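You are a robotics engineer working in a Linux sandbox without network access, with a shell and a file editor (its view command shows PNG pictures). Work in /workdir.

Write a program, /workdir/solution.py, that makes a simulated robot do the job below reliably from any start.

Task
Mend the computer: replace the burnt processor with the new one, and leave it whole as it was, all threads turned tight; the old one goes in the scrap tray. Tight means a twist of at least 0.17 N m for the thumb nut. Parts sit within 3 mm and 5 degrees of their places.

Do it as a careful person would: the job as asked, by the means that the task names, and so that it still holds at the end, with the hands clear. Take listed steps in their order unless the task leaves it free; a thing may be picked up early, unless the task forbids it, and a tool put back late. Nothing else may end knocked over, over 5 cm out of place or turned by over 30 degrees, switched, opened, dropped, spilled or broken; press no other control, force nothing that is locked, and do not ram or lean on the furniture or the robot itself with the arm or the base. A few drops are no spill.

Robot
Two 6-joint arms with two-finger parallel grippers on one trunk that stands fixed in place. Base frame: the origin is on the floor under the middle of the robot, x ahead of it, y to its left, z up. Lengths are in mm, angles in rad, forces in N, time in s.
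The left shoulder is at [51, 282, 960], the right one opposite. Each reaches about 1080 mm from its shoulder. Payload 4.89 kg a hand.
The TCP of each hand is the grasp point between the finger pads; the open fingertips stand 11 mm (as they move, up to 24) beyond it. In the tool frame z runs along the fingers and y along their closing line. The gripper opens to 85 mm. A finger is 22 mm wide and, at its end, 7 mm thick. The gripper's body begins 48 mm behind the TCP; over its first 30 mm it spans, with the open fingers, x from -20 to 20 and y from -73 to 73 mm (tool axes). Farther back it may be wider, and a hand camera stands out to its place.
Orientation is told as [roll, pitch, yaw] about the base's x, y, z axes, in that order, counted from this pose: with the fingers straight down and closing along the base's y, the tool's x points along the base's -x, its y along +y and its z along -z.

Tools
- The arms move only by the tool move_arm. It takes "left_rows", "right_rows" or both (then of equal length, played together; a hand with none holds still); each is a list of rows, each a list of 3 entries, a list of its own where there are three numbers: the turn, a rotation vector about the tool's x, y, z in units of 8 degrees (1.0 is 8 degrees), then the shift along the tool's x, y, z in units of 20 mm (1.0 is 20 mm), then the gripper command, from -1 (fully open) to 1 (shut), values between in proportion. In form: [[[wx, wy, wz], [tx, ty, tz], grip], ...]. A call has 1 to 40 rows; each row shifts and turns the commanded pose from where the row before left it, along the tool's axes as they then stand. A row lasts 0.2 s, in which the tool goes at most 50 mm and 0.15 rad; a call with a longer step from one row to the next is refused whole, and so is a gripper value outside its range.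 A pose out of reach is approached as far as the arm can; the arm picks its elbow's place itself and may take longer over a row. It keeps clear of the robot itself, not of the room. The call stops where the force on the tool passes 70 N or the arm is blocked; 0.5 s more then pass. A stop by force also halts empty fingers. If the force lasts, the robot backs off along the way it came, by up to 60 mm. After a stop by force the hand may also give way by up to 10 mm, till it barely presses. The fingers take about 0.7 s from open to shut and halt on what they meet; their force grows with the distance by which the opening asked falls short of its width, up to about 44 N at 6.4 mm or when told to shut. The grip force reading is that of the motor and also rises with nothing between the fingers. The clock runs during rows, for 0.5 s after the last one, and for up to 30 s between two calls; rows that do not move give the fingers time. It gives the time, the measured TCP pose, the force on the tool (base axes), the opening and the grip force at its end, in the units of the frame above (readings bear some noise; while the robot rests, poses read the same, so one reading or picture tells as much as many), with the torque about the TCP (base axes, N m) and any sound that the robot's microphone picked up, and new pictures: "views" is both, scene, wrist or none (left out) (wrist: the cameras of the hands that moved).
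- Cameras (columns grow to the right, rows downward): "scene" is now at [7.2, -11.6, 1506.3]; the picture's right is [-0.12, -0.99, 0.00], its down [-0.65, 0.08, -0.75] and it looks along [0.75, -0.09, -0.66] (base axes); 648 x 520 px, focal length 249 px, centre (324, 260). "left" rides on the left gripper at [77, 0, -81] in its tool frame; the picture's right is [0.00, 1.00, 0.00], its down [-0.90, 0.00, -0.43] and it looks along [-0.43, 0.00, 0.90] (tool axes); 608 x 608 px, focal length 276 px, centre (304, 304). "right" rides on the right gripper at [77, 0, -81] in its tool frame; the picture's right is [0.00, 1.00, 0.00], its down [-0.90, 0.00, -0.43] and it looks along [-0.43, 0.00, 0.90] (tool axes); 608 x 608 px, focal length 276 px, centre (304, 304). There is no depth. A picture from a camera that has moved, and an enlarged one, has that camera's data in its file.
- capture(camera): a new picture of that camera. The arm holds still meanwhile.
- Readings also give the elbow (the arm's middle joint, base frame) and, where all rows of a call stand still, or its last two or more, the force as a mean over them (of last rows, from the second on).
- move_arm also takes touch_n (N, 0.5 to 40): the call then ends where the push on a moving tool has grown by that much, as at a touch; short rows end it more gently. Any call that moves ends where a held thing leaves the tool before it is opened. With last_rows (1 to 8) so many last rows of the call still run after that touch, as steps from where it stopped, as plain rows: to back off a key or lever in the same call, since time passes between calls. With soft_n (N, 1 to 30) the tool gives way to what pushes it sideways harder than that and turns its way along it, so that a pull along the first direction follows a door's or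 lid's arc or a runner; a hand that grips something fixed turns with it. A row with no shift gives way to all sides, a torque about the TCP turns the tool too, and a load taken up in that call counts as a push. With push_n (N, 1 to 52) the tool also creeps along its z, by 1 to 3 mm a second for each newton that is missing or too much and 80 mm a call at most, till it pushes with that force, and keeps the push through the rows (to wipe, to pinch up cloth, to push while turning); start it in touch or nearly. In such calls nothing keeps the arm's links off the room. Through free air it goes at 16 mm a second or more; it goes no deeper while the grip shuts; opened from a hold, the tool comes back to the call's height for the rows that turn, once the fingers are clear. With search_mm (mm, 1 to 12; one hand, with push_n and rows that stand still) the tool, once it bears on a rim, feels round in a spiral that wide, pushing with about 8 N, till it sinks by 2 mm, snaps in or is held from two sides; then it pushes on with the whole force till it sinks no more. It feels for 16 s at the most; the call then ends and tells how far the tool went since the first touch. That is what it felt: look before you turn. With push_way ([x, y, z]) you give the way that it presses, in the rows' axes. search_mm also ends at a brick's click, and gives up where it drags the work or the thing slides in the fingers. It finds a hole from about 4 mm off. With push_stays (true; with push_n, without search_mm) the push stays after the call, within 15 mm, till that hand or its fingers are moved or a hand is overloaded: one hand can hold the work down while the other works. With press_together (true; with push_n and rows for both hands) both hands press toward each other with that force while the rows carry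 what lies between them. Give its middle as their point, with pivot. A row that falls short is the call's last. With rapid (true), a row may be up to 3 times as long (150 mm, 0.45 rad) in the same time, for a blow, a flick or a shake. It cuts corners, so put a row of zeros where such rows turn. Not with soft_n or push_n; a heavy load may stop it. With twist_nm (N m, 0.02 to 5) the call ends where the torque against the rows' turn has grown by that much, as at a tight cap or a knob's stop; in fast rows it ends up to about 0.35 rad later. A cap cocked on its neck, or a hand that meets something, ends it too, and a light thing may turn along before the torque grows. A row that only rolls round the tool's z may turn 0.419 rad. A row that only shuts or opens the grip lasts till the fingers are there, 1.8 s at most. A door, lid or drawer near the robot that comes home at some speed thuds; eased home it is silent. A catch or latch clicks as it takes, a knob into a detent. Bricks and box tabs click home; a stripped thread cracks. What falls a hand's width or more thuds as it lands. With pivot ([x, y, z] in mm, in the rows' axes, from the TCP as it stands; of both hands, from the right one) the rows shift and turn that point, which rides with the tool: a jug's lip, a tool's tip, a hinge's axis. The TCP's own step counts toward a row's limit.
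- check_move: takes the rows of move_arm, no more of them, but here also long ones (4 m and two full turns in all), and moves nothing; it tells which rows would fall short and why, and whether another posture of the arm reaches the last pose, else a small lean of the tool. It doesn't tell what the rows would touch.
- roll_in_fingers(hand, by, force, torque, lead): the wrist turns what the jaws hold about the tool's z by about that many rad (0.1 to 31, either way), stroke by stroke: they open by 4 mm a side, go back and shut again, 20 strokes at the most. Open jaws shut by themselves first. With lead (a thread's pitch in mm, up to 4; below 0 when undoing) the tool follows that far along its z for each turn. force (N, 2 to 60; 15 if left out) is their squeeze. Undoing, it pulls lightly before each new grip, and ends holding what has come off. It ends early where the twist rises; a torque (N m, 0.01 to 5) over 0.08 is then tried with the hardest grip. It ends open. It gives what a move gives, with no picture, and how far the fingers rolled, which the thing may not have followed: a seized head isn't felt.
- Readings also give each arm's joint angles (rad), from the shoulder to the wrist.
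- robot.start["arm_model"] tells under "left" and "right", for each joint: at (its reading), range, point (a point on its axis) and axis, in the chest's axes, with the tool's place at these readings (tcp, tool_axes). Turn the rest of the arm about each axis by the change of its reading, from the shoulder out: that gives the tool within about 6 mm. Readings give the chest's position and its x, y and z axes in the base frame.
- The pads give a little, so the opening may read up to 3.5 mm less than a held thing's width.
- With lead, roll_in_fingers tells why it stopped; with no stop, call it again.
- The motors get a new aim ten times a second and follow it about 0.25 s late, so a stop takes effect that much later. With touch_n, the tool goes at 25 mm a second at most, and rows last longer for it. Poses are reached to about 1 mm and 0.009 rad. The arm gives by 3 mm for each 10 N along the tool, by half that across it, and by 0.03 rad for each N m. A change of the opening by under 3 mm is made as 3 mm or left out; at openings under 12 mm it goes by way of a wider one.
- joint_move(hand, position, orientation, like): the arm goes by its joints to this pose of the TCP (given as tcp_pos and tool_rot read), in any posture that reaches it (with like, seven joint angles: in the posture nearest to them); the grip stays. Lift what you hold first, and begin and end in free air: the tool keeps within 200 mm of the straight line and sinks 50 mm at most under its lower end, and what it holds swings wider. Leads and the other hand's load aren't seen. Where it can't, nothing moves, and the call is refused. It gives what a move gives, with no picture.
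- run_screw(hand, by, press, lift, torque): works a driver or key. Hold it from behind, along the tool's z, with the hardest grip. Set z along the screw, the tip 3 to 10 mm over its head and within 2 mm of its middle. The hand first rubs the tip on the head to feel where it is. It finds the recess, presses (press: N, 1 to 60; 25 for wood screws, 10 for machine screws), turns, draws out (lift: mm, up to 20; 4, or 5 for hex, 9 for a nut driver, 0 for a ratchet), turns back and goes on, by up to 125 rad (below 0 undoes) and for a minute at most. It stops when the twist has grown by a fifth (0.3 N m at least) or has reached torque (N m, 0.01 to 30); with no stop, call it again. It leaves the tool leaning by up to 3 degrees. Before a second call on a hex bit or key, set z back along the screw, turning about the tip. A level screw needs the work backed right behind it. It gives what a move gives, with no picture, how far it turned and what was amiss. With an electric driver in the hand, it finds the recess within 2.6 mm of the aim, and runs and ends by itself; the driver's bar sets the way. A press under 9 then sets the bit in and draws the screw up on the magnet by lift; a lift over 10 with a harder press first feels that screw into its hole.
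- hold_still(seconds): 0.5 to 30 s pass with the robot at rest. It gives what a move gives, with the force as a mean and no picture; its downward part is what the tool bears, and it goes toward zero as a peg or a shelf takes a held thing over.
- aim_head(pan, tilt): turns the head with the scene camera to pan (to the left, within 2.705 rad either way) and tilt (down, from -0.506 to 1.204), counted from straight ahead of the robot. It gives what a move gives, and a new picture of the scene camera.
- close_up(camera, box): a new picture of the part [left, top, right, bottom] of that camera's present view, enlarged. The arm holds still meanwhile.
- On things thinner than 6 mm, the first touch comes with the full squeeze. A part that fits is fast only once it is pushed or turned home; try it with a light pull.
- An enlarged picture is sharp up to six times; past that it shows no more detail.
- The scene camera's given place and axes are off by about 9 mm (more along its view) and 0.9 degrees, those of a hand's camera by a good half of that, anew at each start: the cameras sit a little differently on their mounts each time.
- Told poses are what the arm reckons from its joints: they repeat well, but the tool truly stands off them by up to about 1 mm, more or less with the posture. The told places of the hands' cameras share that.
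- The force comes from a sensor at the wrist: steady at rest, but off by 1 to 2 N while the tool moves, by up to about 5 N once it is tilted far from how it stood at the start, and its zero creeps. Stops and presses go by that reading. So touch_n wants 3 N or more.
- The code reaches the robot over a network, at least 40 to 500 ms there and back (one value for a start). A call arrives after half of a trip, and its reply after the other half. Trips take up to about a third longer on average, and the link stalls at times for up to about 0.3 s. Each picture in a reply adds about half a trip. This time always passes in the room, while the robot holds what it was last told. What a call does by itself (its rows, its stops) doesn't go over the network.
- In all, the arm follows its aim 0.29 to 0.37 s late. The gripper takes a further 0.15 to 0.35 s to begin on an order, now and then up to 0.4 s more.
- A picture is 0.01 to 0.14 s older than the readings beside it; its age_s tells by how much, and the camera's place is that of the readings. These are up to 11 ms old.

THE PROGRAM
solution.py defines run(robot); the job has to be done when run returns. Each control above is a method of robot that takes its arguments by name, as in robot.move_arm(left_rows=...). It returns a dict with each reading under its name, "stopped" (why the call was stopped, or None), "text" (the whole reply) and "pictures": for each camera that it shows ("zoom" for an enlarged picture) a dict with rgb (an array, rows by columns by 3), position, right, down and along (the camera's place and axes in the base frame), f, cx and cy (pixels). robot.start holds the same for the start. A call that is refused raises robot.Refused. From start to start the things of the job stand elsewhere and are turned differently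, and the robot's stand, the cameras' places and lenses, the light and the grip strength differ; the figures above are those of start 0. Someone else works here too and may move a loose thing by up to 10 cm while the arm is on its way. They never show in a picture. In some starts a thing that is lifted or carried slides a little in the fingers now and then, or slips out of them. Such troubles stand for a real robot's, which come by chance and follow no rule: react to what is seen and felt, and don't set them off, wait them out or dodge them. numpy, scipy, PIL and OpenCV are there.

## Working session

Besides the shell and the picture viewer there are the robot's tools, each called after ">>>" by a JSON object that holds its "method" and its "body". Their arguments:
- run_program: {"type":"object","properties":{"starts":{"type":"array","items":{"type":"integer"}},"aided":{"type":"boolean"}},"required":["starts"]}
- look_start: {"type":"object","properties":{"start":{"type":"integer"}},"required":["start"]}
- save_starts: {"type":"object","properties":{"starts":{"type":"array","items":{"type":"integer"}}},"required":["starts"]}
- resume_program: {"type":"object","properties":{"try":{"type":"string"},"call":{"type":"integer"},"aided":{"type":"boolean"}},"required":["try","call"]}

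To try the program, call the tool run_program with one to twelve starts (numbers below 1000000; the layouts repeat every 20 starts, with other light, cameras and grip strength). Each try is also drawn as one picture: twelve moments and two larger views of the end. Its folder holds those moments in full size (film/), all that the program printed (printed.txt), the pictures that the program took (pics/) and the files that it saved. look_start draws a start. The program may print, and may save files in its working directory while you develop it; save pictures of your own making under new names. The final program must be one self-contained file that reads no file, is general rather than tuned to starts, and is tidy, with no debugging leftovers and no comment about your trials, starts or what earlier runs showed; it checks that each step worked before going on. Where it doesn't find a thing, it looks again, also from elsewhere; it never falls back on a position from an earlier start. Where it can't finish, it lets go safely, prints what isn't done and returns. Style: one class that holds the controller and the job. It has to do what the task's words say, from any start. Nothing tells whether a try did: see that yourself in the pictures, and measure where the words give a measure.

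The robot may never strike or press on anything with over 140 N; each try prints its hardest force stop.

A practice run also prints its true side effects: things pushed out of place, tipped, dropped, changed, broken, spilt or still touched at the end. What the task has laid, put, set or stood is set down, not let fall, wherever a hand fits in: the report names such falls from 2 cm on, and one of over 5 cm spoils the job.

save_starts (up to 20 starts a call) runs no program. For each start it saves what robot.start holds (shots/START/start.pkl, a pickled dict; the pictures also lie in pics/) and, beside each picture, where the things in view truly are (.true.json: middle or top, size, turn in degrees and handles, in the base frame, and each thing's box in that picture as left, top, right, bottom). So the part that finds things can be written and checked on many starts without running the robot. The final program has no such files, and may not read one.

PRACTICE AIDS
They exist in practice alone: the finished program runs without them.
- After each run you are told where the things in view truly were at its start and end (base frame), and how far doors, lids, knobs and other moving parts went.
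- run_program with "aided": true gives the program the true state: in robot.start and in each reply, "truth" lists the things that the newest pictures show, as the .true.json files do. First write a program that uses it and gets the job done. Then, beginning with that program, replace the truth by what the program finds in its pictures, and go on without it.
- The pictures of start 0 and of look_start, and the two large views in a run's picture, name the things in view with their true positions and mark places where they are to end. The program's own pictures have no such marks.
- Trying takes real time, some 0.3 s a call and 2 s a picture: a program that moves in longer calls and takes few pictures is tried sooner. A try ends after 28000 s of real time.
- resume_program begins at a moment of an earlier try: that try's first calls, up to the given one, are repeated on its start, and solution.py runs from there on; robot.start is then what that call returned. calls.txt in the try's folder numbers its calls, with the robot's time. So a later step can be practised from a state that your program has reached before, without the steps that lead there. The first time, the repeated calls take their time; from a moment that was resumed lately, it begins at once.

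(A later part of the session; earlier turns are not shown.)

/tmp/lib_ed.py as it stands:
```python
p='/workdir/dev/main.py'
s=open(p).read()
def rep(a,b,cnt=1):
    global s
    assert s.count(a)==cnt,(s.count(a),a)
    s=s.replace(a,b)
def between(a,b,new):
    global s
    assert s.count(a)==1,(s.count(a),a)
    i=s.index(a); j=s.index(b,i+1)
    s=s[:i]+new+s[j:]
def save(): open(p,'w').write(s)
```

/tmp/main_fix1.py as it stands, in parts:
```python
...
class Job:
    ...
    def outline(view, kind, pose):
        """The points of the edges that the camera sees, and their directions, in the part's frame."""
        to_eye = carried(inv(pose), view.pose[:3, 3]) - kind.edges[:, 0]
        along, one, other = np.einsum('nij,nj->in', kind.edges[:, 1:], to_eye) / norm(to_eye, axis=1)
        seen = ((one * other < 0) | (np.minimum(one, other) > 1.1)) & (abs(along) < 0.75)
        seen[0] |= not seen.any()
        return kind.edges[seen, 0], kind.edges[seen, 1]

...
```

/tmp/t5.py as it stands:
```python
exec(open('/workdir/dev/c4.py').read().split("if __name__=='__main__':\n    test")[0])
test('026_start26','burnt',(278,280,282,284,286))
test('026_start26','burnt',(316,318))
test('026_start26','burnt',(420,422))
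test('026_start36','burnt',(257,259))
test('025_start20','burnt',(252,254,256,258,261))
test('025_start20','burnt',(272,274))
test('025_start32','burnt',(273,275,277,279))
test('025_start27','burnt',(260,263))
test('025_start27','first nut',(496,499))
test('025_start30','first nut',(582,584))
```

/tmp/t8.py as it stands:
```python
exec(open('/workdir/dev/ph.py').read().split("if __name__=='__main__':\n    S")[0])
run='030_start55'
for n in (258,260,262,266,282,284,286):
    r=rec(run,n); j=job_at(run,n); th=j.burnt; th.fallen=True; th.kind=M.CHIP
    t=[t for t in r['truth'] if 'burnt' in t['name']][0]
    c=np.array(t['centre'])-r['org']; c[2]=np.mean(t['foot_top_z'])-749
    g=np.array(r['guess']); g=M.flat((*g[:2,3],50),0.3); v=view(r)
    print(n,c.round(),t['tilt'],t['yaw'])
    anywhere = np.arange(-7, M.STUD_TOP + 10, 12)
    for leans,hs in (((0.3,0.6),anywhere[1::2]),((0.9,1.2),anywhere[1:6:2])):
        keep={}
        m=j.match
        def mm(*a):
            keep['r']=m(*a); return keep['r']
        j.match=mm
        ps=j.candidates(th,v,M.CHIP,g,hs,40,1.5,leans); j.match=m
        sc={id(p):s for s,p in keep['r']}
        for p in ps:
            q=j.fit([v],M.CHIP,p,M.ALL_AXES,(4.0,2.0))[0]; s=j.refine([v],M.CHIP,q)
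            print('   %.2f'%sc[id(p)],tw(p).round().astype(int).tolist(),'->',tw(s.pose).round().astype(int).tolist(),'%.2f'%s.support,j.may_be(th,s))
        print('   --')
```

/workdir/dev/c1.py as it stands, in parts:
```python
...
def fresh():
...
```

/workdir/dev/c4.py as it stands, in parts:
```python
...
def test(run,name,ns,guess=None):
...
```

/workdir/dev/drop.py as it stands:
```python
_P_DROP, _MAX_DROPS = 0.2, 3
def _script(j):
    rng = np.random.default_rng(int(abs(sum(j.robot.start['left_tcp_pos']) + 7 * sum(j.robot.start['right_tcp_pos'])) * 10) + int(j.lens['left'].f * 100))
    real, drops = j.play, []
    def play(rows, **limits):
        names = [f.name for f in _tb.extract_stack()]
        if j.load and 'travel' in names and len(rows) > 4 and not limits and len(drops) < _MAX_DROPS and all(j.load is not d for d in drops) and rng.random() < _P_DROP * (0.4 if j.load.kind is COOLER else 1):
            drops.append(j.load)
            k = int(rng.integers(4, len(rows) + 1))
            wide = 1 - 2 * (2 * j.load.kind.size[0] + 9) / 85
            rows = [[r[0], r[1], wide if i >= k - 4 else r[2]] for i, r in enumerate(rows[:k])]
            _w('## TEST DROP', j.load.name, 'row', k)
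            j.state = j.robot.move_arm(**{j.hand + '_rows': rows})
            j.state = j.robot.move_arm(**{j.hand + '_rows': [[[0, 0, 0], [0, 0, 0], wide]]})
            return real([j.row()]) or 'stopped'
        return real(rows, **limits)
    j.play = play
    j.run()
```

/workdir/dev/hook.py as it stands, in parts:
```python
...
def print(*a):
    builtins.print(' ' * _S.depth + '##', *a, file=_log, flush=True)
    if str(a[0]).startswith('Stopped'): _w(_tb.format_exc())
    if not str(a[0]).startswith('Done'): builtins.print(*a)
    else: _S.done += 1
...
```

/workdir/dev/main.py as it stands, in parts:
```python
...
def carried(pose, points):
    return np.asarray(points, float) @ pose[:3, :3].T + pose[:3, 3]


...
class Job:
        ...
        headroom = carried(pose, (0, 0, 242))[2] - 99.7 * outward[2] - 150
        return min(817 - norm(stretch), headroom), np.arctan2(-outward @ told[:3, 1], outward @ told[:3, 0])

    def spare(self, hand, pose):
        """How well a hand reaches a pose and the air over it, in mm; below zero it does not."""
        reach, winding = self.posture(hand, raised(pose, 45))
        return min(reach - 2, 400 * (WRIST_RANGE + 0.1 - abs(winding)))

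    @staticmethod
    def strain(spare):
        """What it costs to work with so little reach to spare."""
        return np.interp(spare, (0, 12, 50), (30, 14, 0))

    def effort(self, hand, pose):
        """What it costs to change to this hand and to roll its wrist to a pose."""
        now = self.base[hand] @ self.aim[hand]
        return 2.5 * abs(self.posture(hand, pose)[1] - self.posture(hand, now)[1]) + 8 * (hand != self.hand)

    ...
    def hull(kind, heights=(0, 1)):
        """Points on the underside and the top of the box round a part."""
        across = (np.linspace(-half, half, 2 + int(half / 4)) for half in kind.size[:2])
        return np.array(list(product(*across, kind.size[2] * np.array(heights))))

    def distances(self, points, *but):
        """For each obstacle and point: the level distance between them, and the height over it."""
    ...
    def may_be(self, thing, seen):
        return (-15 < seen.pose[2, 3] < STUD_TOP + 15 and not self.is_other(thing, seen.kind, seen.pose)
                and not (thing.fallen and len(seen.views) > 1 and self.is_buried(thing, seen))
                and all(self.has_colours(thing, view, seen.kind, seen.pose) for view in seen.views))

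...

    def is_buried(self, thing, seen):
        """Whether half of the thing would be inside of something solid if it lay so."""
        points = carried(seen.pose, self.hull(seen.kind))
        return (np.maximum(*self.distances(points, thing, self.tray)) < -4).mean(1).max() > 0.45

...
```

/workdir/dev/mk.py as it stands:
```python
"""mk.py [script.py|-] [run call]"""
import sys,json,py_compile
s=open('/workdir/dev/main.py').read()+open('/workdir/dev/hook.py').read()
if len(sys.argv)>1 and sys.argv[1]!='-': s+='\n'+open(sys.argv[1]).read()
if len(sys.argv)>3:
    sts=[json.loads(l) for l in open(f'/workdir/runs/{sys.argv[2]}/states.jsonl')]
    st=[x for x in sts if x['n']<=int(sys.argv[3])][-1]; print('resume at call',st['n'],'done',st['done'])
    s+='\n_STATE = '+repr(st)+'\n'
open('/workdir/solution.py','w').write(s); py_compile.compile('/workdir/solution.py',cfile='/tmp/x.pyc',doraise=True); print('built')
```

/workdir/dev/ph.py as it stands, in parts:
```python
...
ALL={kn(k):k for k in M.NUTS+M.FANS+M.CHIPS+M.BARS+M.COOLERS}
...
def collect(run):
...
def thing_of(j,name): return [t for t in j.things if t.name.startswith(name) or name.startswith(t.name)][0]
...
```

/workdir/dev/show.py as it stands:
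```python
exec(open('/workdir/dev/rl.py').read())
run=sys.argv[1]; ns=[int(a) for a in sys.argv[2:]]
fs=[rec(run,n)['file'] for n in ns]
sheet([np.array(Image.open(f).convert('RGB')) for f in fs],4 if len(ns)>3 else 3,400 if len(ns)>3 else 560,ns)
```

```bash
cd /workdir; tail -3 /tmp/bash_jobs.1000/d0b8a345b48b/stdout; export OMP_NUM_THREADS=1; AL=0.9 python3 dev/lean.py -v 2>/dev/null | grep -v ' +'; AL=0.9 python3 /tmp/t8.py | head -45
```

```text
63 any 44 first 42 wrong 33
AL=0.9 HP=0.7
63 any 45 first 42 wrong 37
025_start20 252 t64 - [([-21, -70, 22, -45, -2, -1], 0.65)] 6s
025_start20 256 t64 . [] 7s
025_start20 258 t64 . [] 6s
025_start27 263 t22 -- [([-24, -7, 16, 0, 0, 2], 0.76)] 2s
025_start27 315 t13 - [([78, -114, -10, 0, 0, 52], 0.81)] 1s
026_start20 267 t166 -+++ [([-22, -37, 16, 0, 0, 62], 0.73)] 6s
026_start20 430 t166 - [([-35, -38, 16, 0, 0, -28], 0.83)] 1s
026_start32 351 t24 -- [([41, -124, -11, 16, -5, -25], 0.76)] 2s
026_start32 496 t22 -- [([-23, 13, 13, 1, 16, -6], 0.71)] 7s
026_start32 498 t22 -- [([-20, 15, 8, 0, 18, -6], 0.71)] 6s
026_start36 296 t166 --++ [([-6, -43, 24, 0, 0, -2], 0.73)] 9s
030_start50 260 t31 - [([41, -106, 23, 39, 2, 12], 0.59)] 7s
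030_start55 260 t47 . [] 6s
030_start55 264 t47 - [([-14, -62, 50, 0, 0, 0], 0.53)] 4s
030_start55 286 t47 . [] 6s
030_start55 288 t47 . [] 6s
030_start55 294 t47 . [] 6s
63 any 48 first 46 wrong 29
258 [-24. -52.  34.] 47 -26.0
   0.74 [-28, -54, 5, -29, 18, 59] -> [-31, -56, 4, 0, 0, 58] 0.59 False
   0.73 [-27, -51, 5, 29, -18, 59] -> [-30, -54, -12, 31, -11, 61] 0.77 False
   0.73 [-27, -51, 5, 31, -14, -24] -> [-30, -54, -13, 31, -11, -29] 0.77 False
   0.57 [6, -110, 77, 34, -2, -4] -> [6, -122, 54, 0, 0, 0] 0.60 False
   --
   0.77 [-28, -54, 5, -44, 27, 59] -> [-30, -54, -12, -45, 19, 62] 0.73 False
   0.72 [-30, -56, 5, -50, -12, 59] -> [-26, -54, 21, -54, -8, 53] 0.73 False
   0.71 [-25, -52, 29, -41, 32, 52] -> [-25, -54, 33, -43, 18, 62] 0.99 True
   0.61 [47, -49, 5, 3, -51, 3] -> [48, -49, 0, 9, -63, 0] 0.63 False
   --
260 [-24. -52.  34.] 47 -26.0
   0.71 [17, -53, 29, -26, -23, -4] -> [11, -52, 41, -24, -43, -4] 0.69 False
   0.66 [17, -53, 29, -13, -11, -4] -> [12, -52, 40, -23, -42, -4] 0.65 False
   0.65 [17, -53, 29, -28, -19, -10] -> [12, -52, 40, -23, -42, -4] 0.65 False
   0.64 [5, -54, 53, -26, -23, -4] -> [2, -54, 60, -28, -53, -5] 0.68 False
   --
   0.65 [6, -53, 53, -39, -34, -4] -> [5, -53, 54, -35, -49, -6] 0.62 False
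   0.64 [6, -53, 53, -42, -29, -10] -> [5, -53, 54, -35, -49, -6] 0.63 False
   0.56 [14, -53, 29, -3, -51, -4] -> [11, -53, 35, -21, -59, -5] 0.75 False
   0.55 [3, -55, 53, -3, -51, -4] -> [3, -55, 57, -20, -54, -4] 0.63 False
   --
262 [-24. -52.  34.] 47 -26.0
   0.65 [-23, -45, 5, -29, 18, 59] -> [-24, -52, 27, -39, 15, 62] 0.70 True
   0.64 [-23, -45, 5, -31, 14, -24] -> [-24, -52, 27, -39, 15, -28] 0.71 True
   0.60 [-46, -18, 53, 19, -28, -10] -> [-47, -17, 51, 25, -14, -3] 0.72 False
   0.59 [-25, -53, 29, -29, 18, 59] -> [-24, -52, 28, -39, 15, 62] 0.70 True
   --
   0.55 [-30, -40, 5, 69, 0, 45] -> [-30, -36, -5, 60, -4, 44] 0.51 False
   0.53 [-20, -42, 5, 63, -28, -24] -> [-20, -43, 11, 72, -34, -25] 0.71 False
   0.51 [-41, -61, 5, 69, 0, 45] -> [-38, -64, 24, 0, 0, 48] 0.48 False
   0.51 [-40, -69, 29, 69, 0, 45] -> [-39, -69, 32, 0, 0, 38] 0.49 False
   --
266 [-24. -52.  34.] 47 -26.0
   0.76 [-23, -60, 5, -31, 14, -24] -> [-24, -62, 8, 0, 0, -27] 0.74 False
   0.74 [-22, -60, 5, -29, 18, 59] -> [-24, -62, 8, 0, 0, 63] 0.74 False
   0.73 [-23, -58, 5, 6, -16, -24] -> [-23, -56, 8, 0, 0, -19] 0.48 False
   0.60 [19, -52, 5, -34, 2, -4] -> [20, -53, 0, 0, 0, -1] 0.67 False
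   --
   0.78 [-24, -59, 5, -47, 21, -24] -> [-23, -60, 0, -45, 19, -28] 0.81 False
   0.76 [-25, -54, 29, -44, 27, 59] -> [-24, -54, 33, -44, 19, 62] 0.99 True
   0.75 [-25, -54, 29, -47, 21, -24] -> [-24, -54, 33, -44, 19, -28] 0.99 True
   0.61 [-24, -64, 5, -54, 43, 52] -> [-24, -61, 16, 0, 0, 62] 0.56 False
   --
282 [-24. -52.  34.] 47 -26.0
```

```bash
cd /workdir; export OMP_NUM_THREADS=1; cp /tmp/main_fix1.py dev/main.py; cat dev/reg.py; cat > /tmp/e2.py <<'EOF'
exec(open('/tmp/lib_ed.py').read())
rep("""        seen = ((one * other < 0) | (np.minimum(one, other) > 1.1)) & (abs(along) < 0.75)
""","""        seen = (one * other < 0) | (np.minimum(one, other) > 1.1)
        seen &= abs(along) < (0.9 if kind.name == 'chip' else 0.75)
""")
save()
EOF
python3 /tmp/e2.py; python3 /tmp/t5.py 2>&1 | cut -c1-200
```

```text
"""reg.py RUN... : replay inspect on recorded pictures"""
exec(open('/workdir/dev/c1.py').read().split("if __name__")[0])
ALL={kn(k):k for k in M.NUTS+M.FANS+M.CHIPS+M.BARS+M.COOLERS+(M.TRAY,M.SOCKET,M.BOARD)}
TN={'nut':'nut','bar':'bar','fan':'fan','cooler':'copper','tray':'scrap tray','chip':'processor'}
def truth(r,name,pose):
    c=[t for t in r['truth'] if TN.get(name,'??') in t['name'] and 'centre' in t]
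    if not c or r['org'] is None: return None
    t=min(c,key=lambda t:norm(np.array(t['centre'])-r['org']-pose[:3,3])); return t
def groups(run):
    out=[]
    for r in recs(run):
        if r['caller']!='inspect': out.append([]); continue
        if out and out[-1] and out[-1][-1]['kind'].split('_')[0]==r['kind'].split('_')[0] and norm(np.array(out[-1][-1]['guess'])[:2,3]-np.array(r['guess'])[:2,3])<45: out[-1].append(r)
        else: out.append([r])
    return [g for g in out if g]
def replay(g,fallen=False,guess=None,verbose=False):
    j=fresh(); k=ALL[g[0]['kind']]; gp=np.array(g[0]['guess']) if guess is None else guess
    t=truth(g[-1],k.name,gp)
    th={'nut':j.nuts[0],'bar':j.stack[2],'fan':j.stack[1],'cooler':j.stack[0],'tray':j.tray,'board':j.board,'socket':M.item('socket',M.SOCKET),
        'chip':j.new if (t and 'new' in t['name']) or (not t and not 236<g[0]['n']<268) else j.burnt}[k.name]
    th.fallen=fallen and th in j.parts
    it=iter(g); cur=[None]
    def vantage(*a):
        cur[0]=next(it,None); return cur[0] is not None
    j.vantage=vantage; j.close_up=lambda *a: view(cur[0])
    if verbose:
        old=j.confirm; orec=j.recognise
        def rec_(a,b,c):
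            r=orec(a,b,c); print('   rec',b.n,[(kn(s.kind),tw(s.pose).round(1).tolist(),round(float(s.support),2)) for s in r]); return r
        def conf(a,ss,l):
            for s in M.likeliest(ss)[:5]: print('      ',kn(s.kind),tw(s.pose),round(s.support,2),round(s.odds,2),[v.n for v in s.views])
            return old(a,ss,l)
        j.confirm=conf; j.recognise=rec_
    sup=[0]; old2=j.confirm
    def c2(a,ss,l):
        if ss: sup[0]=M.likeliest(ss)[0].support
        return old2(a,ss,l)
    j.confirm=c2
    t0=time.time(); ok=j.inspect(th,M.sighting(th.kinds[0] if guess is not None else k,gp),len(g)); dt=time.time()-t0
    err=None
    if ok:
        t=truth(g[-1],k.name,th.pose)
        if t: err=np.r_[M.carried(th.pose,(0,0,th.kind.size[2]/2))[:2]-(np.array(t['centre'])-g[-1]['org'])[:2],th.pose[2,3]-(t['foot_top_z'][0]-749)]
    return ok,th,sup[0],err,dt,t
if __name__=='__main__':
    fallen='-f' in sys.argv
    for run in [a for a in sys.argv[1:] if a[0]!='-']:
        sups={}
        for g in groups(run):
            ok,th,sup,err,dt,t=replay(g,fallen)
            if ok: sups.setdefault(th.kind.name,[]).append(round(float(sup),2))
            if not ok or sup<0.68 or (err is not None and (abs(err[:2]).max()>1.6 or abs(err[2])>1.5 and th is not None and th.kind.name!='tray')) or norm(M.lean_of(th.pose))>0 or th.kind is not th.kinds[0]:
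                print(run,[r['n'] for r in g],th.name,ok,kn(th.kind),None if th.pose is None else tw(th.pose),round(sup,2),None if err is None else err.round(1),'%.1fs'%dt, t and t['tilt'],flush=True)
        print(run,{k:(min(v),np.median(v)) for k,v in sups.items()},flush=True)
   rec 278 6s [('chip_over', [47.0, -126.0, 13.0, -26.0, 19.0, -85.0], 0.67), ('chip_over', [47.0, -126.0, 13.0, -26.0, 19.0, -85.0], 0.67), ('chip_over', [47.0, -126.0, 6.0, 32.0, 9.0, -80.0], 0.66),
   rec 280 6s [('chip_over', [49.0, -129.0, 9.0, -40.0, -7.0, -78.0], 0.73), ('chip_over', [49.0, -125.0, 20.0, 66.0, -24.0, -62.0], 0.62)]
026_start26 burnt (278, 280, 282, 284, 286) True chip_over [  48.71 -129.73   11.77  -40.75   -6.73  -78.56]
   rec 316 5s []
   rec 318 5s []
026_start26 burnt (316, 318) False chip [  73.08 -158.13   48.75    0.01   -0.32  -75.  ]
   rec 420 6s []
   rec 422 7s [('chip_over', [-53.0, 1.0, -7.0, 1.0, 25.0, 91.0], 0.78)]
026_start26 burnt (420, 422) False chip [-53.23   4.28  16.     0.     0.    88.39]
   rec 257 5s []
   rec 259 5s []
026_start36 burnt (257, 259) False chip [  47.32 -125.91   63.08   -0.21   -0.32  -59.64]
   rec 252 5s [('chip', [-21.0, -70.0, 21.0, -45.0, -2.0, -1.0], 0.82), ('chip', [-21.0, -66.0, 34.0, -60.0, 0.0, -0.0], 0.81)]
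   rec 254 6s [('chip', [-19.0, -69.0, 36.0, -51.0, 5.0, 3.0], 0.7)]
025_start20 burnt (252, 254, 256, 258, 261) True chip [-20.84 -66.3   33.82 -63.29   0.06   0.11]
   rec 272 6s [('chip', [-112.0, -168.0, 0.0, 0.0, 0.0, 0.0], 0.63)]
   rec 274 4s [('chip', [-114.0, -175.0, 70.0, 0.0, 0.0, -0.0], 0.84)]
025_start20 burnt (272, 274) False chip [  7.48 -78.98  62.88   0.08  -0.23 -37.37]
   rec 273 5s []
   rec 275 5s []
   rec 277 6s [('chip', [49.0, -123.0, 24.0, 0.0, 0.0, -63.0], 0.71)]
   rec 279 1s [('chip', [44.0, -114.0, 9.0, 21.0, 13.0, -62.0], 1.0), ('chip', [40.0, -114.0, 2.0, 19.0, 16.0, -62.0], 1.0)]
025_start32 burnt (273, 275, 277, 279) True chip [  44.26 -113.82    9.19   24.24   12.89  -62.5 ]
   rec 260 1s [('chip', [-24.0, -9.0, 18.0, -5.0, 16.0, 7.0], 0.91)]
   rec 263 2s [('chip', [-24.0, -7.0, 16.0, 0.0, 0.0, 2.0], 0.77), ('chip', [-25.0, -7.0, 21.0, 0.0, 20.0, 5.0], 0.98)]
025_start27 burnt (260, 263) True chip [-25.46  -7.72  22.58  -2.25  20.61   5.53]
   rec 496 3s [('nut', [-115.0, -169.0, -5.0, 21.0, 5.0, 135.0], 0.62), ('nut_side', [-110.0, -169.0, -4.0, 5.0, -6.0, 135.0], 0.81), ('nut_side', [-110.0, -170.0, -4.0, 5.0, -6.0, 134.0], 0.81), ('nu
   rec 499 4s []
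025_start27 first nut (496, 499) True nut_side [-111.13 -169.59    0.36    4.87   -5.28  134.64]
   rec 582 5s [('nut_side', [-116.0, 150.0, 0.0, 0.0, 0.0, -90.0], 0.7), ('nut_over', [-116.0, 150.0, 0.0, 0.0, 0.0, -90.0], 0.6), ('nut_side', [-116.0, 150.0, 0.0, 0.0, 0.0, -90.0], 0.7)]
   rec 584 1s [('nut_side', [-116.0, 150.0, 0.0, 0.0, 0.0, -90.0], 0.89), ('nut_side', [-116.0, 150.0, 0.0, 0.0, 0.0, -90.0], 0.89)]
025_start30 first nut (582, 584) True nut_side [-116.26  150.02    0.      0.      0.    -90.74]
```

```bash
cd /workdir; export OMP_NUM_THREADS=1; (python3 dev/show.py 026_start26 316 318 420 422; cp /tmp/m.png /tmp/m1.png; python3 dev/show.py 026_start36 257 259 294 296; cp /tmp/m.png /tmp/m2.png; python3 dev/show.py 025_start20 252 261 272 274; python3 -c "
from PIL import Image; import numpy as np
Image.fromarray(np.vstack([np.array(Image.open(f)) for f in ('/tmp/m1.png','/tmp/m2.png','/tmp/m.png')])).resize((1200,900)).save('/tmp/m.png')"); ls runs | grep 020; (python3 dev/reg.py 020_start8 020_start9 &  python3 dev/reg.py 020_start10 020_start11; wait) 2>&1 | cut -c1-330
```

```text
020_start11
020_start12
020_start13
020_start14
020_start15
020_start16
020_start17
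020_start18
020_start19
020_start29
020_start6
020_start9
Traceback (most recent call last):
  File "/workdir/dev/reg.py", line 49, in <module>
    for g in groups(run):
             ~~~~~~^^^^^
  File "/workdir/dev/reg.py", line 11, in groups
    for r in recs(run):
             ~~~~^^^^^
  File "<string>", line 11, in recs
FileNotFoundError: [Errno 2] No such file or directory: '/workdir/runs/020_start10/views.jsonl'
Traceback (most recent call last):
  File "/workdir/dev/reg.py", line 49, in <module>
    for g in groups(run):
             ~~~~~~^^^^^
  File "/workdir/dev/reg.py", line 11, in groups
    for r in recs(run):
             ~~~~^^^^^
  File "<string>", line 11, in recs
FileNotFoundError: [Errno 2] No such file or directory: '/workdir/runs/020_start8/views.jsonl'
```

View /tmp/m.png

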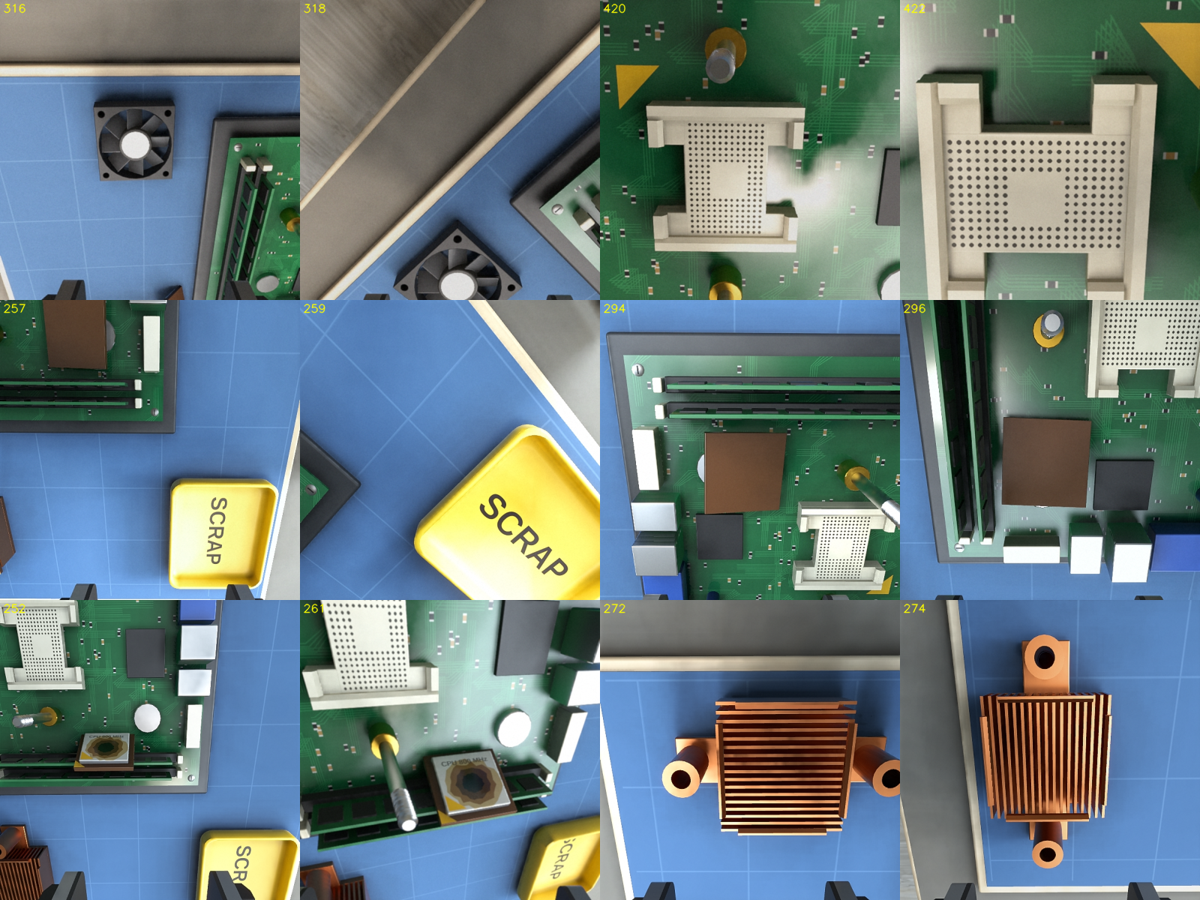

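```bash
cd /workdir; export OMP_NUM_THREADS=1; cat > /tmp/t9.py <<'EOF'
exec(open('/workdir/dev/c4.py').read().split("if __name__=='__main__':\n    test")[0])
test('030_start55','burnt',(258,260,262,264,266))
test('030_start55','burnt',(282,284,286,288,290))
EOF
python3 /tmp/t9.py 2>&1 | cut -c1-200 & (grep -n "inspect True" runs/030_start55/log.txt | grep chip | tail -12 | cut -c1-200; python3 dev/reg.py 020_start9 020_start11 | cut -c1-330); wait
```

```text
113:  < inspect True chip[90.5 170.3 8.0 y0.0 l0.0,0.0]TRUE[89.6 170.0 8..14 y0 t0]
484: < inspect True chip[-59.6 0.1 24.2 y-0.0 l0.0,0.0]TRUE[-60.4 0.0 24..30 y0 t0]
4137:  < inspect True chip[-140.1 176.4 -1.4 y-0.4 l-0.1,-59.6]TRUE[-24.4 -52.0 16..52 y64 t47]
5480:  < inspect True chip_over[266.4 132.8 34.2 y-1.4 l0.0,0.0]TRUE[-24.4 -52.0 16..52 y64 t47]
   rec 258 6s [('chip', [-25.0, -54.0, 16.0, 0.0, 0.0, -28.0], 0.69), ('chip', [-25.0, -54.0, 33.0, -43.0, 18.0, -28.0], 0.99)]
   rec 260 6s []
030_start55 burnt (258, 260, 262, 264, 266) True chip [-24.58 -53.68  32.68 -43.11  18.32 -27.87]
   rec 282 4s [('chip', [-23.0, -58.0, 16.0, 0.0, 0.0, -20.0], 0.62), ('chip', [-24.0, -54.0, 33.0, -44.0, 19.0, -28.0], 0.99)]
   rec 284 7s [('chip', [-23.0, -52.0, 29.0, -40.0, 15.0, -29.0], 0.72)]
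030_start55 burnt (282, 284, 286, 288, 290) True chip [-24.33 -54.08  32.68 -43.95  18.22 -27.85]
020_start9 {'board': (0.86, np.float64(0.86)), 'chip': (0.9, np.float64(0.95)), 'tray': (0.76, np.float64(0.9199999999999999)), 'nut': (0.79, np.float64(0.9199999999999999)), 'bar': (0.89, np.float64(0.97)), 'fan': (0.95, np.float64(0.99)), 'cooler': (0.75, np.float64(0.79)), 'socket': (0.95, np.float64(0.95))}
020_start11 {'board': (0.88, np.float64(0.88)), 'chip': (0.85, np.float64(0.95)), 'tray': (0.75, np.float64(0.85)), 'nut': (0.83, np.float64(0.91)), 'bar': (0.91, np.float64(0.92)), 'fan': (0.89, np.float64(0.91)), 'cooler': (0.75, np.float64(0.8)), 'socket': (0.94, np.float64(0.94))}
```

```bash
cd /workdir; export OMP_NUM_THREADS=1; for L in 4137 5480; do sed -n "$((L-400)),${L}p" runs/030_start55/log.txt | grep -E "> inspect|< close_up|< confirm True|< recognise" | tail -9 | cut -c1-220; echo; done; cat dev/c4.py | head -30
```

```text
   < close_up v474 
   < recognise (<chip [-116.8 167.3 88.6 y-1.1 l0.0,0.0] 0.81>,<chip [-132.1 181.9 0.0 y9.2 l0.0,0.0] 0.63>) 
   < close_up v476 
   < recognise (<chip [-104.3 187.6 8.0 y-0.2 l0.0,0.0] 0.80>) 
   < close_up v478 
   < recognise (<chip [-127.3 173.8 70.5 y2.4 l18.5,-7.4] 0.69>,<chip [-104.1 162.8 0.0 y-0.2 l0.0,0.0] 0.68>,<chip [-126.1 168.1 25.8 y-1.5 l-1.6,26.2] 0.70>,<chip [-141.3 177.2 6.0 y-0.9 l0.9,-59.1] 0.83>) 
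   < close_up v481 
   < recognise (<chip [-113.3 184.5 80.2 y6.6 l0.0,0.0] 0.70>,<chip [-116.1 164.4 16.0 y-0.2 l0.0,0.0] 0.71>,<chip [-118.5 186.3 83.1 y17.1 l3.0,-38.5] 0.82>,<chip [-102.0 177.2 11.8 y0.7 l-13.2,69.3] 0.86>) 
   < confirm True chip[-140.1 176.4 -1.4 y-0.4 l-0.1,-59.6]TRUE[-24.4 -52.0 16..52 y64 t47]

   < close_up v595 
   < recognise (<chip_over [250.5 119.0 55.0 y4.8 l13.2,-1.9] 0.71>,<chip_over [232.0 101.0 80.9 y10.9 l17.2,14.6] 0.82>,<chip_over [261.4 130.1 40.3 y-3.5 l-0.1,-16.1] 0.76>) 
   < close_up v597 
   < recognise (..5) 
   < close_up v600 
   < recognise () 
   < close_up v603 
   < recognise (<chip_over [224.2 110.0 77.8 y-2.0 l4.1,-2.9] 0.78>,<chip_over [215.8 105.5 86.2 y0.3 l6.6,1.8] 0.83>,<chip_over [221.2 106.9 85.2 y-7.6 l-5.9,-11.9] 0.68>,<chip_over [247.8 126.6 59.3 y3.2 l57.4,-57.3] 0
   < confirm True chip_over[266.4 132.8 34.2 y-1.4 l0.0,0.0]TRUE[-24.4 -52.0 16..52 y64 t47]

exec(open('/workdir/dev/ph.py').read().split("if __name__=='__main__':\n    S")[0])
def test(run,name,ns,guess=None):
    R={r['n']:r for r in recs(run)}
    j=job_at(run,ns[0]); th=thing_of(j,name); th.fallen=True
    it=iter(ns); cur=[None]
    def vantage(*a):
        cur[0]=next(it,None); return cur[0] is not None
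    j.vantage=vantage; j.close_up=lambda *a: view(R[cur[0]])
    orec=j.recognise
    def rec_(a,b,c):
        t0=time.time(); r=orec(a,b,c); print('   rec',b.n,'%.0fs'%(time.time()-t0),[(kn(s.kind),tw(s.pose).round(0).tolist(),round(float(s.support),2)) for s in r][:4]); return r
    j.recognise=rec_
    g=np.array(R[ns[0]]['guess']) if guess is None else M.flat(guess)
    ok=j.inspect(th,M.sighting(th.kinds[0],g),len(ns))
    print(run,name,ns,ok,kn(th.kind),tw(th.pose),flush=True); return j,th
if __name__=='__main__':
    test('025_start31','cooler',(230,232),(-125,-160,20))
    test('025_start20','burnt',(252,254,256,258,261))
    test('025_start20','burnt',(272,274))
    test('025_start32','burnt',(273,275,277,279))
    test('025_start32','burnt',(273,275,277,279),(60,-130,0))
    test('025_start35','fan',(243,245,247))
    test('025_start35','fan',(342,344))
    test('025_start22','second nut',(478,480))
    test('025_start24','first nut',(189,192))
    test('025_start25','second nut',(520,522))
    test('025_start27','burnt',(260,263))
    test('025_start27','burnt',(274,277))
    test('025_start27','first nut',(496,499))
    test('025_start30','first nut',(582,584))
```

```bash
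cd /workdir; export OMP_NUM_THREADS=1; python3 dev/show.py 030_start55 474 476 478 481 595 597 600 603; cat > /tmp/t9.py <<'EOF'
exec(open('/workdir/dev/c4.py').read().split("if __name__=='__main__':\n    test")[0])
test('030_start55','burnt',eval(sys.argv[1]))
EOF
python3 /tmp/t9.py 474,476,478,481 2>&1 | cut -c1-300 & python3 /tmp/t9.py 595,597,600,603 2>&1 | cut -c1-300; wait
```

```text
   rec 474 4s [('chip', [-117.0, 167.0, 89.0, 0.0, 0.0, -1.0], 0.81), ('chip', [-132.0, 168.0, 8.0, 0.0, 0.0, -0.0], 0.65)]
   rec 476 1s [('chip', [-106.0, 187.0, 16.0, 0.0, 0.0, 0.0], 0.83)]
   rec 478 5s [('chip', [-115.0, 185.0, 16.0, 0.0, 0.0, -0.0], 0.73), ('chip', [-104.0, 163.0, 0.0, 0.0, 0.0, -0.0], 0.68), ('chip', [-117.0, 169.0, 30.0, 0.0, 0.0, 1.0], 0.69)]
   rec 481 5s [('chip', [-110.0, 189.0, 93.0, 0.0, 0.0, 4.0], 0.72), ('chip', [-106.0, 189.0, 90.0, 0.0, 0.0, -0.0], 0.73), ('chip', [-129.0, 167.0, 27.0, 0.0, 47.0, -0.0], 0.83)]
030_start55 burnt (474, 476, 478, 481) False chip [  6.92 -79.25  63.09   0.14  -0.12 -37.66]
   rec 595 5s [('chip_over', [251.0, 119.0, 55.0, 13.0, -2.0, 5.0], 0.71), ('chip_over', [234.0, 103.0, 78.0, 17.0, 13.0, 10.0], 0.77), ('chip_over', [261.0, 130.0, 40.0, -0.0, -16.0, -3.0], 0.76)]
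   rec 597 4s [('chip_over', [237.0, 117.0, 82.0, 8.0, -1.0, 2.0], 0.67), ('chip_over', [249.0, 124.0, 58.0, 0.0, 0.0, -2.0], 0.65), ('chip_over', [261.0, 128.0, 42.0, -15.0, 7.0, -12.0], 0.74), ('chip_over', [259.0, 134.0, 48.0, 47.0, -57.0, -4.0], 0.73)]
   rec 600 4s [('chip_over', [249.0, 134.0, 61.0, -39.0, 31.0, -27.0], 0.69)]
   rec 603 4s [('chip_over', [225.0, 110.0, 77.0, 4.0, -3.0, -2.0], 0.77), ('chip_over', [216.0, 106.0, 86.0, 7.0, 2.0, 0.0], 0.83), ('chip_over', [239.0, 117.0, 65.0, 0.0, 0.0, -1.0], 0.67), ('chip_over', [247.0, 126.0, 60.0, 58.0, -57.0, 3.0], 0.74)]
030_start55 burnt (595, 597, 600, 603) True chip_over [266.37 132.79  34.17   0.     0.    -1.39]
```

View /tmp/m.png

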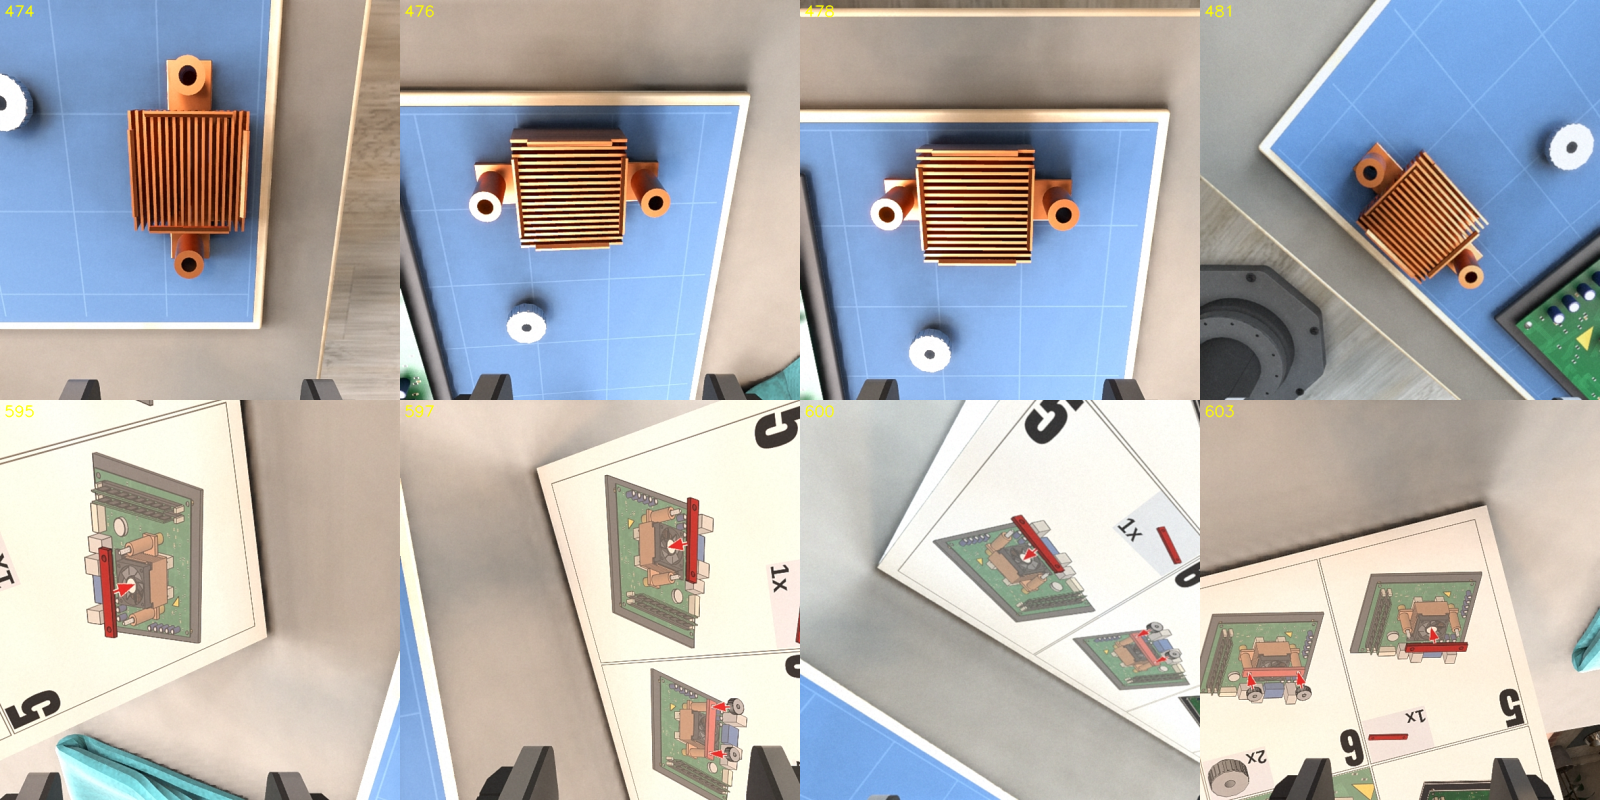

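```bash
cd /workdir; export OMP_NUM_THREADS=1; cat > /tmp/e3.py <<'EOF'
exec(open('/tmp/lib_ed.py').read())
between("    def is_buried(self, thing, seen):","    @staticmethod\n    def flattest",'''    def is_absurd(self, thing, seen):
        """Whether the thing would hang in the air, or be half inside of something solid, if it lay so."""
        points = carried(seen.pose, self.hull(seen.kind))
        return (min(points[:, 2].min(), np.maximum(*self.distances(points, thing)).min()) > 12
                or (np.maximum(*self.distances(points, thing, self.tray)) < -4).mean(1).max() > 0.45)

''')
rep("self.is_buried(thing, seen)","self.is_absurd(thing, seen)")
save()
EOF
python3 /tmp/e3.py; python3 /tmp/t9.py 595,597,600,603 2>&1 | tail -1 | cut -c1-300 &
cat > /tmp/t10.py <<'EOF'
exec(open('/workdir/dev/ph.py').read().split("if __name__=='__main__':\n    S")[0])
n=0
for run in sorted(os.listdir('/workdir/runs')):
    if run[:3] in('025','026','028','030') and os.path.exists(f'/workdir/runs/{run}/states.jsonl'):
        sts=[json.loads(l) for l in open(f'/workdir/runs/{run}/states.jsonl')]
        for s in collect(run):
            st=[x for x in sts if x['n']<=s['views'][1]]
            if not st or not (s['ok'] or run[:3]=='028'): continue
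            j=fresh(); st=st[-1]; A=lambda a: None if a is None else np.array(a)
            for t,(k,p,h,f) in zip(j.things,st['things']): t.kind,t.pose,t.home,t.fallen=t.kinds[k],A(p),A(h),f
            j.stands=list(A(st['stands']))
            th=thing_of(j,s['name']); n+=1
            pts=M.carried(s['pose'],j.hull(ALL[s['kind']]))
            a=min(pts[:,2].min(),np.maximum(*j.distances(pts,th)).min())
            if a>4: print(run,s['name'],s['kind'],tw(s['pose']),round(a,1))
print(n)
EOF
python3 /tmp/t10.py; wait; python3 dev/mk.py dev/drop.py
```

```text
025_start21 clamp bar bar [ 50.7 184.3   4.4   0.    0.   -4.6] 4.4
1069
030_start55 burnt (595, 597, 600, 603) False chip [-140.13  176.44   -1.4    -0.12  -59.57   -0.37]
built
```

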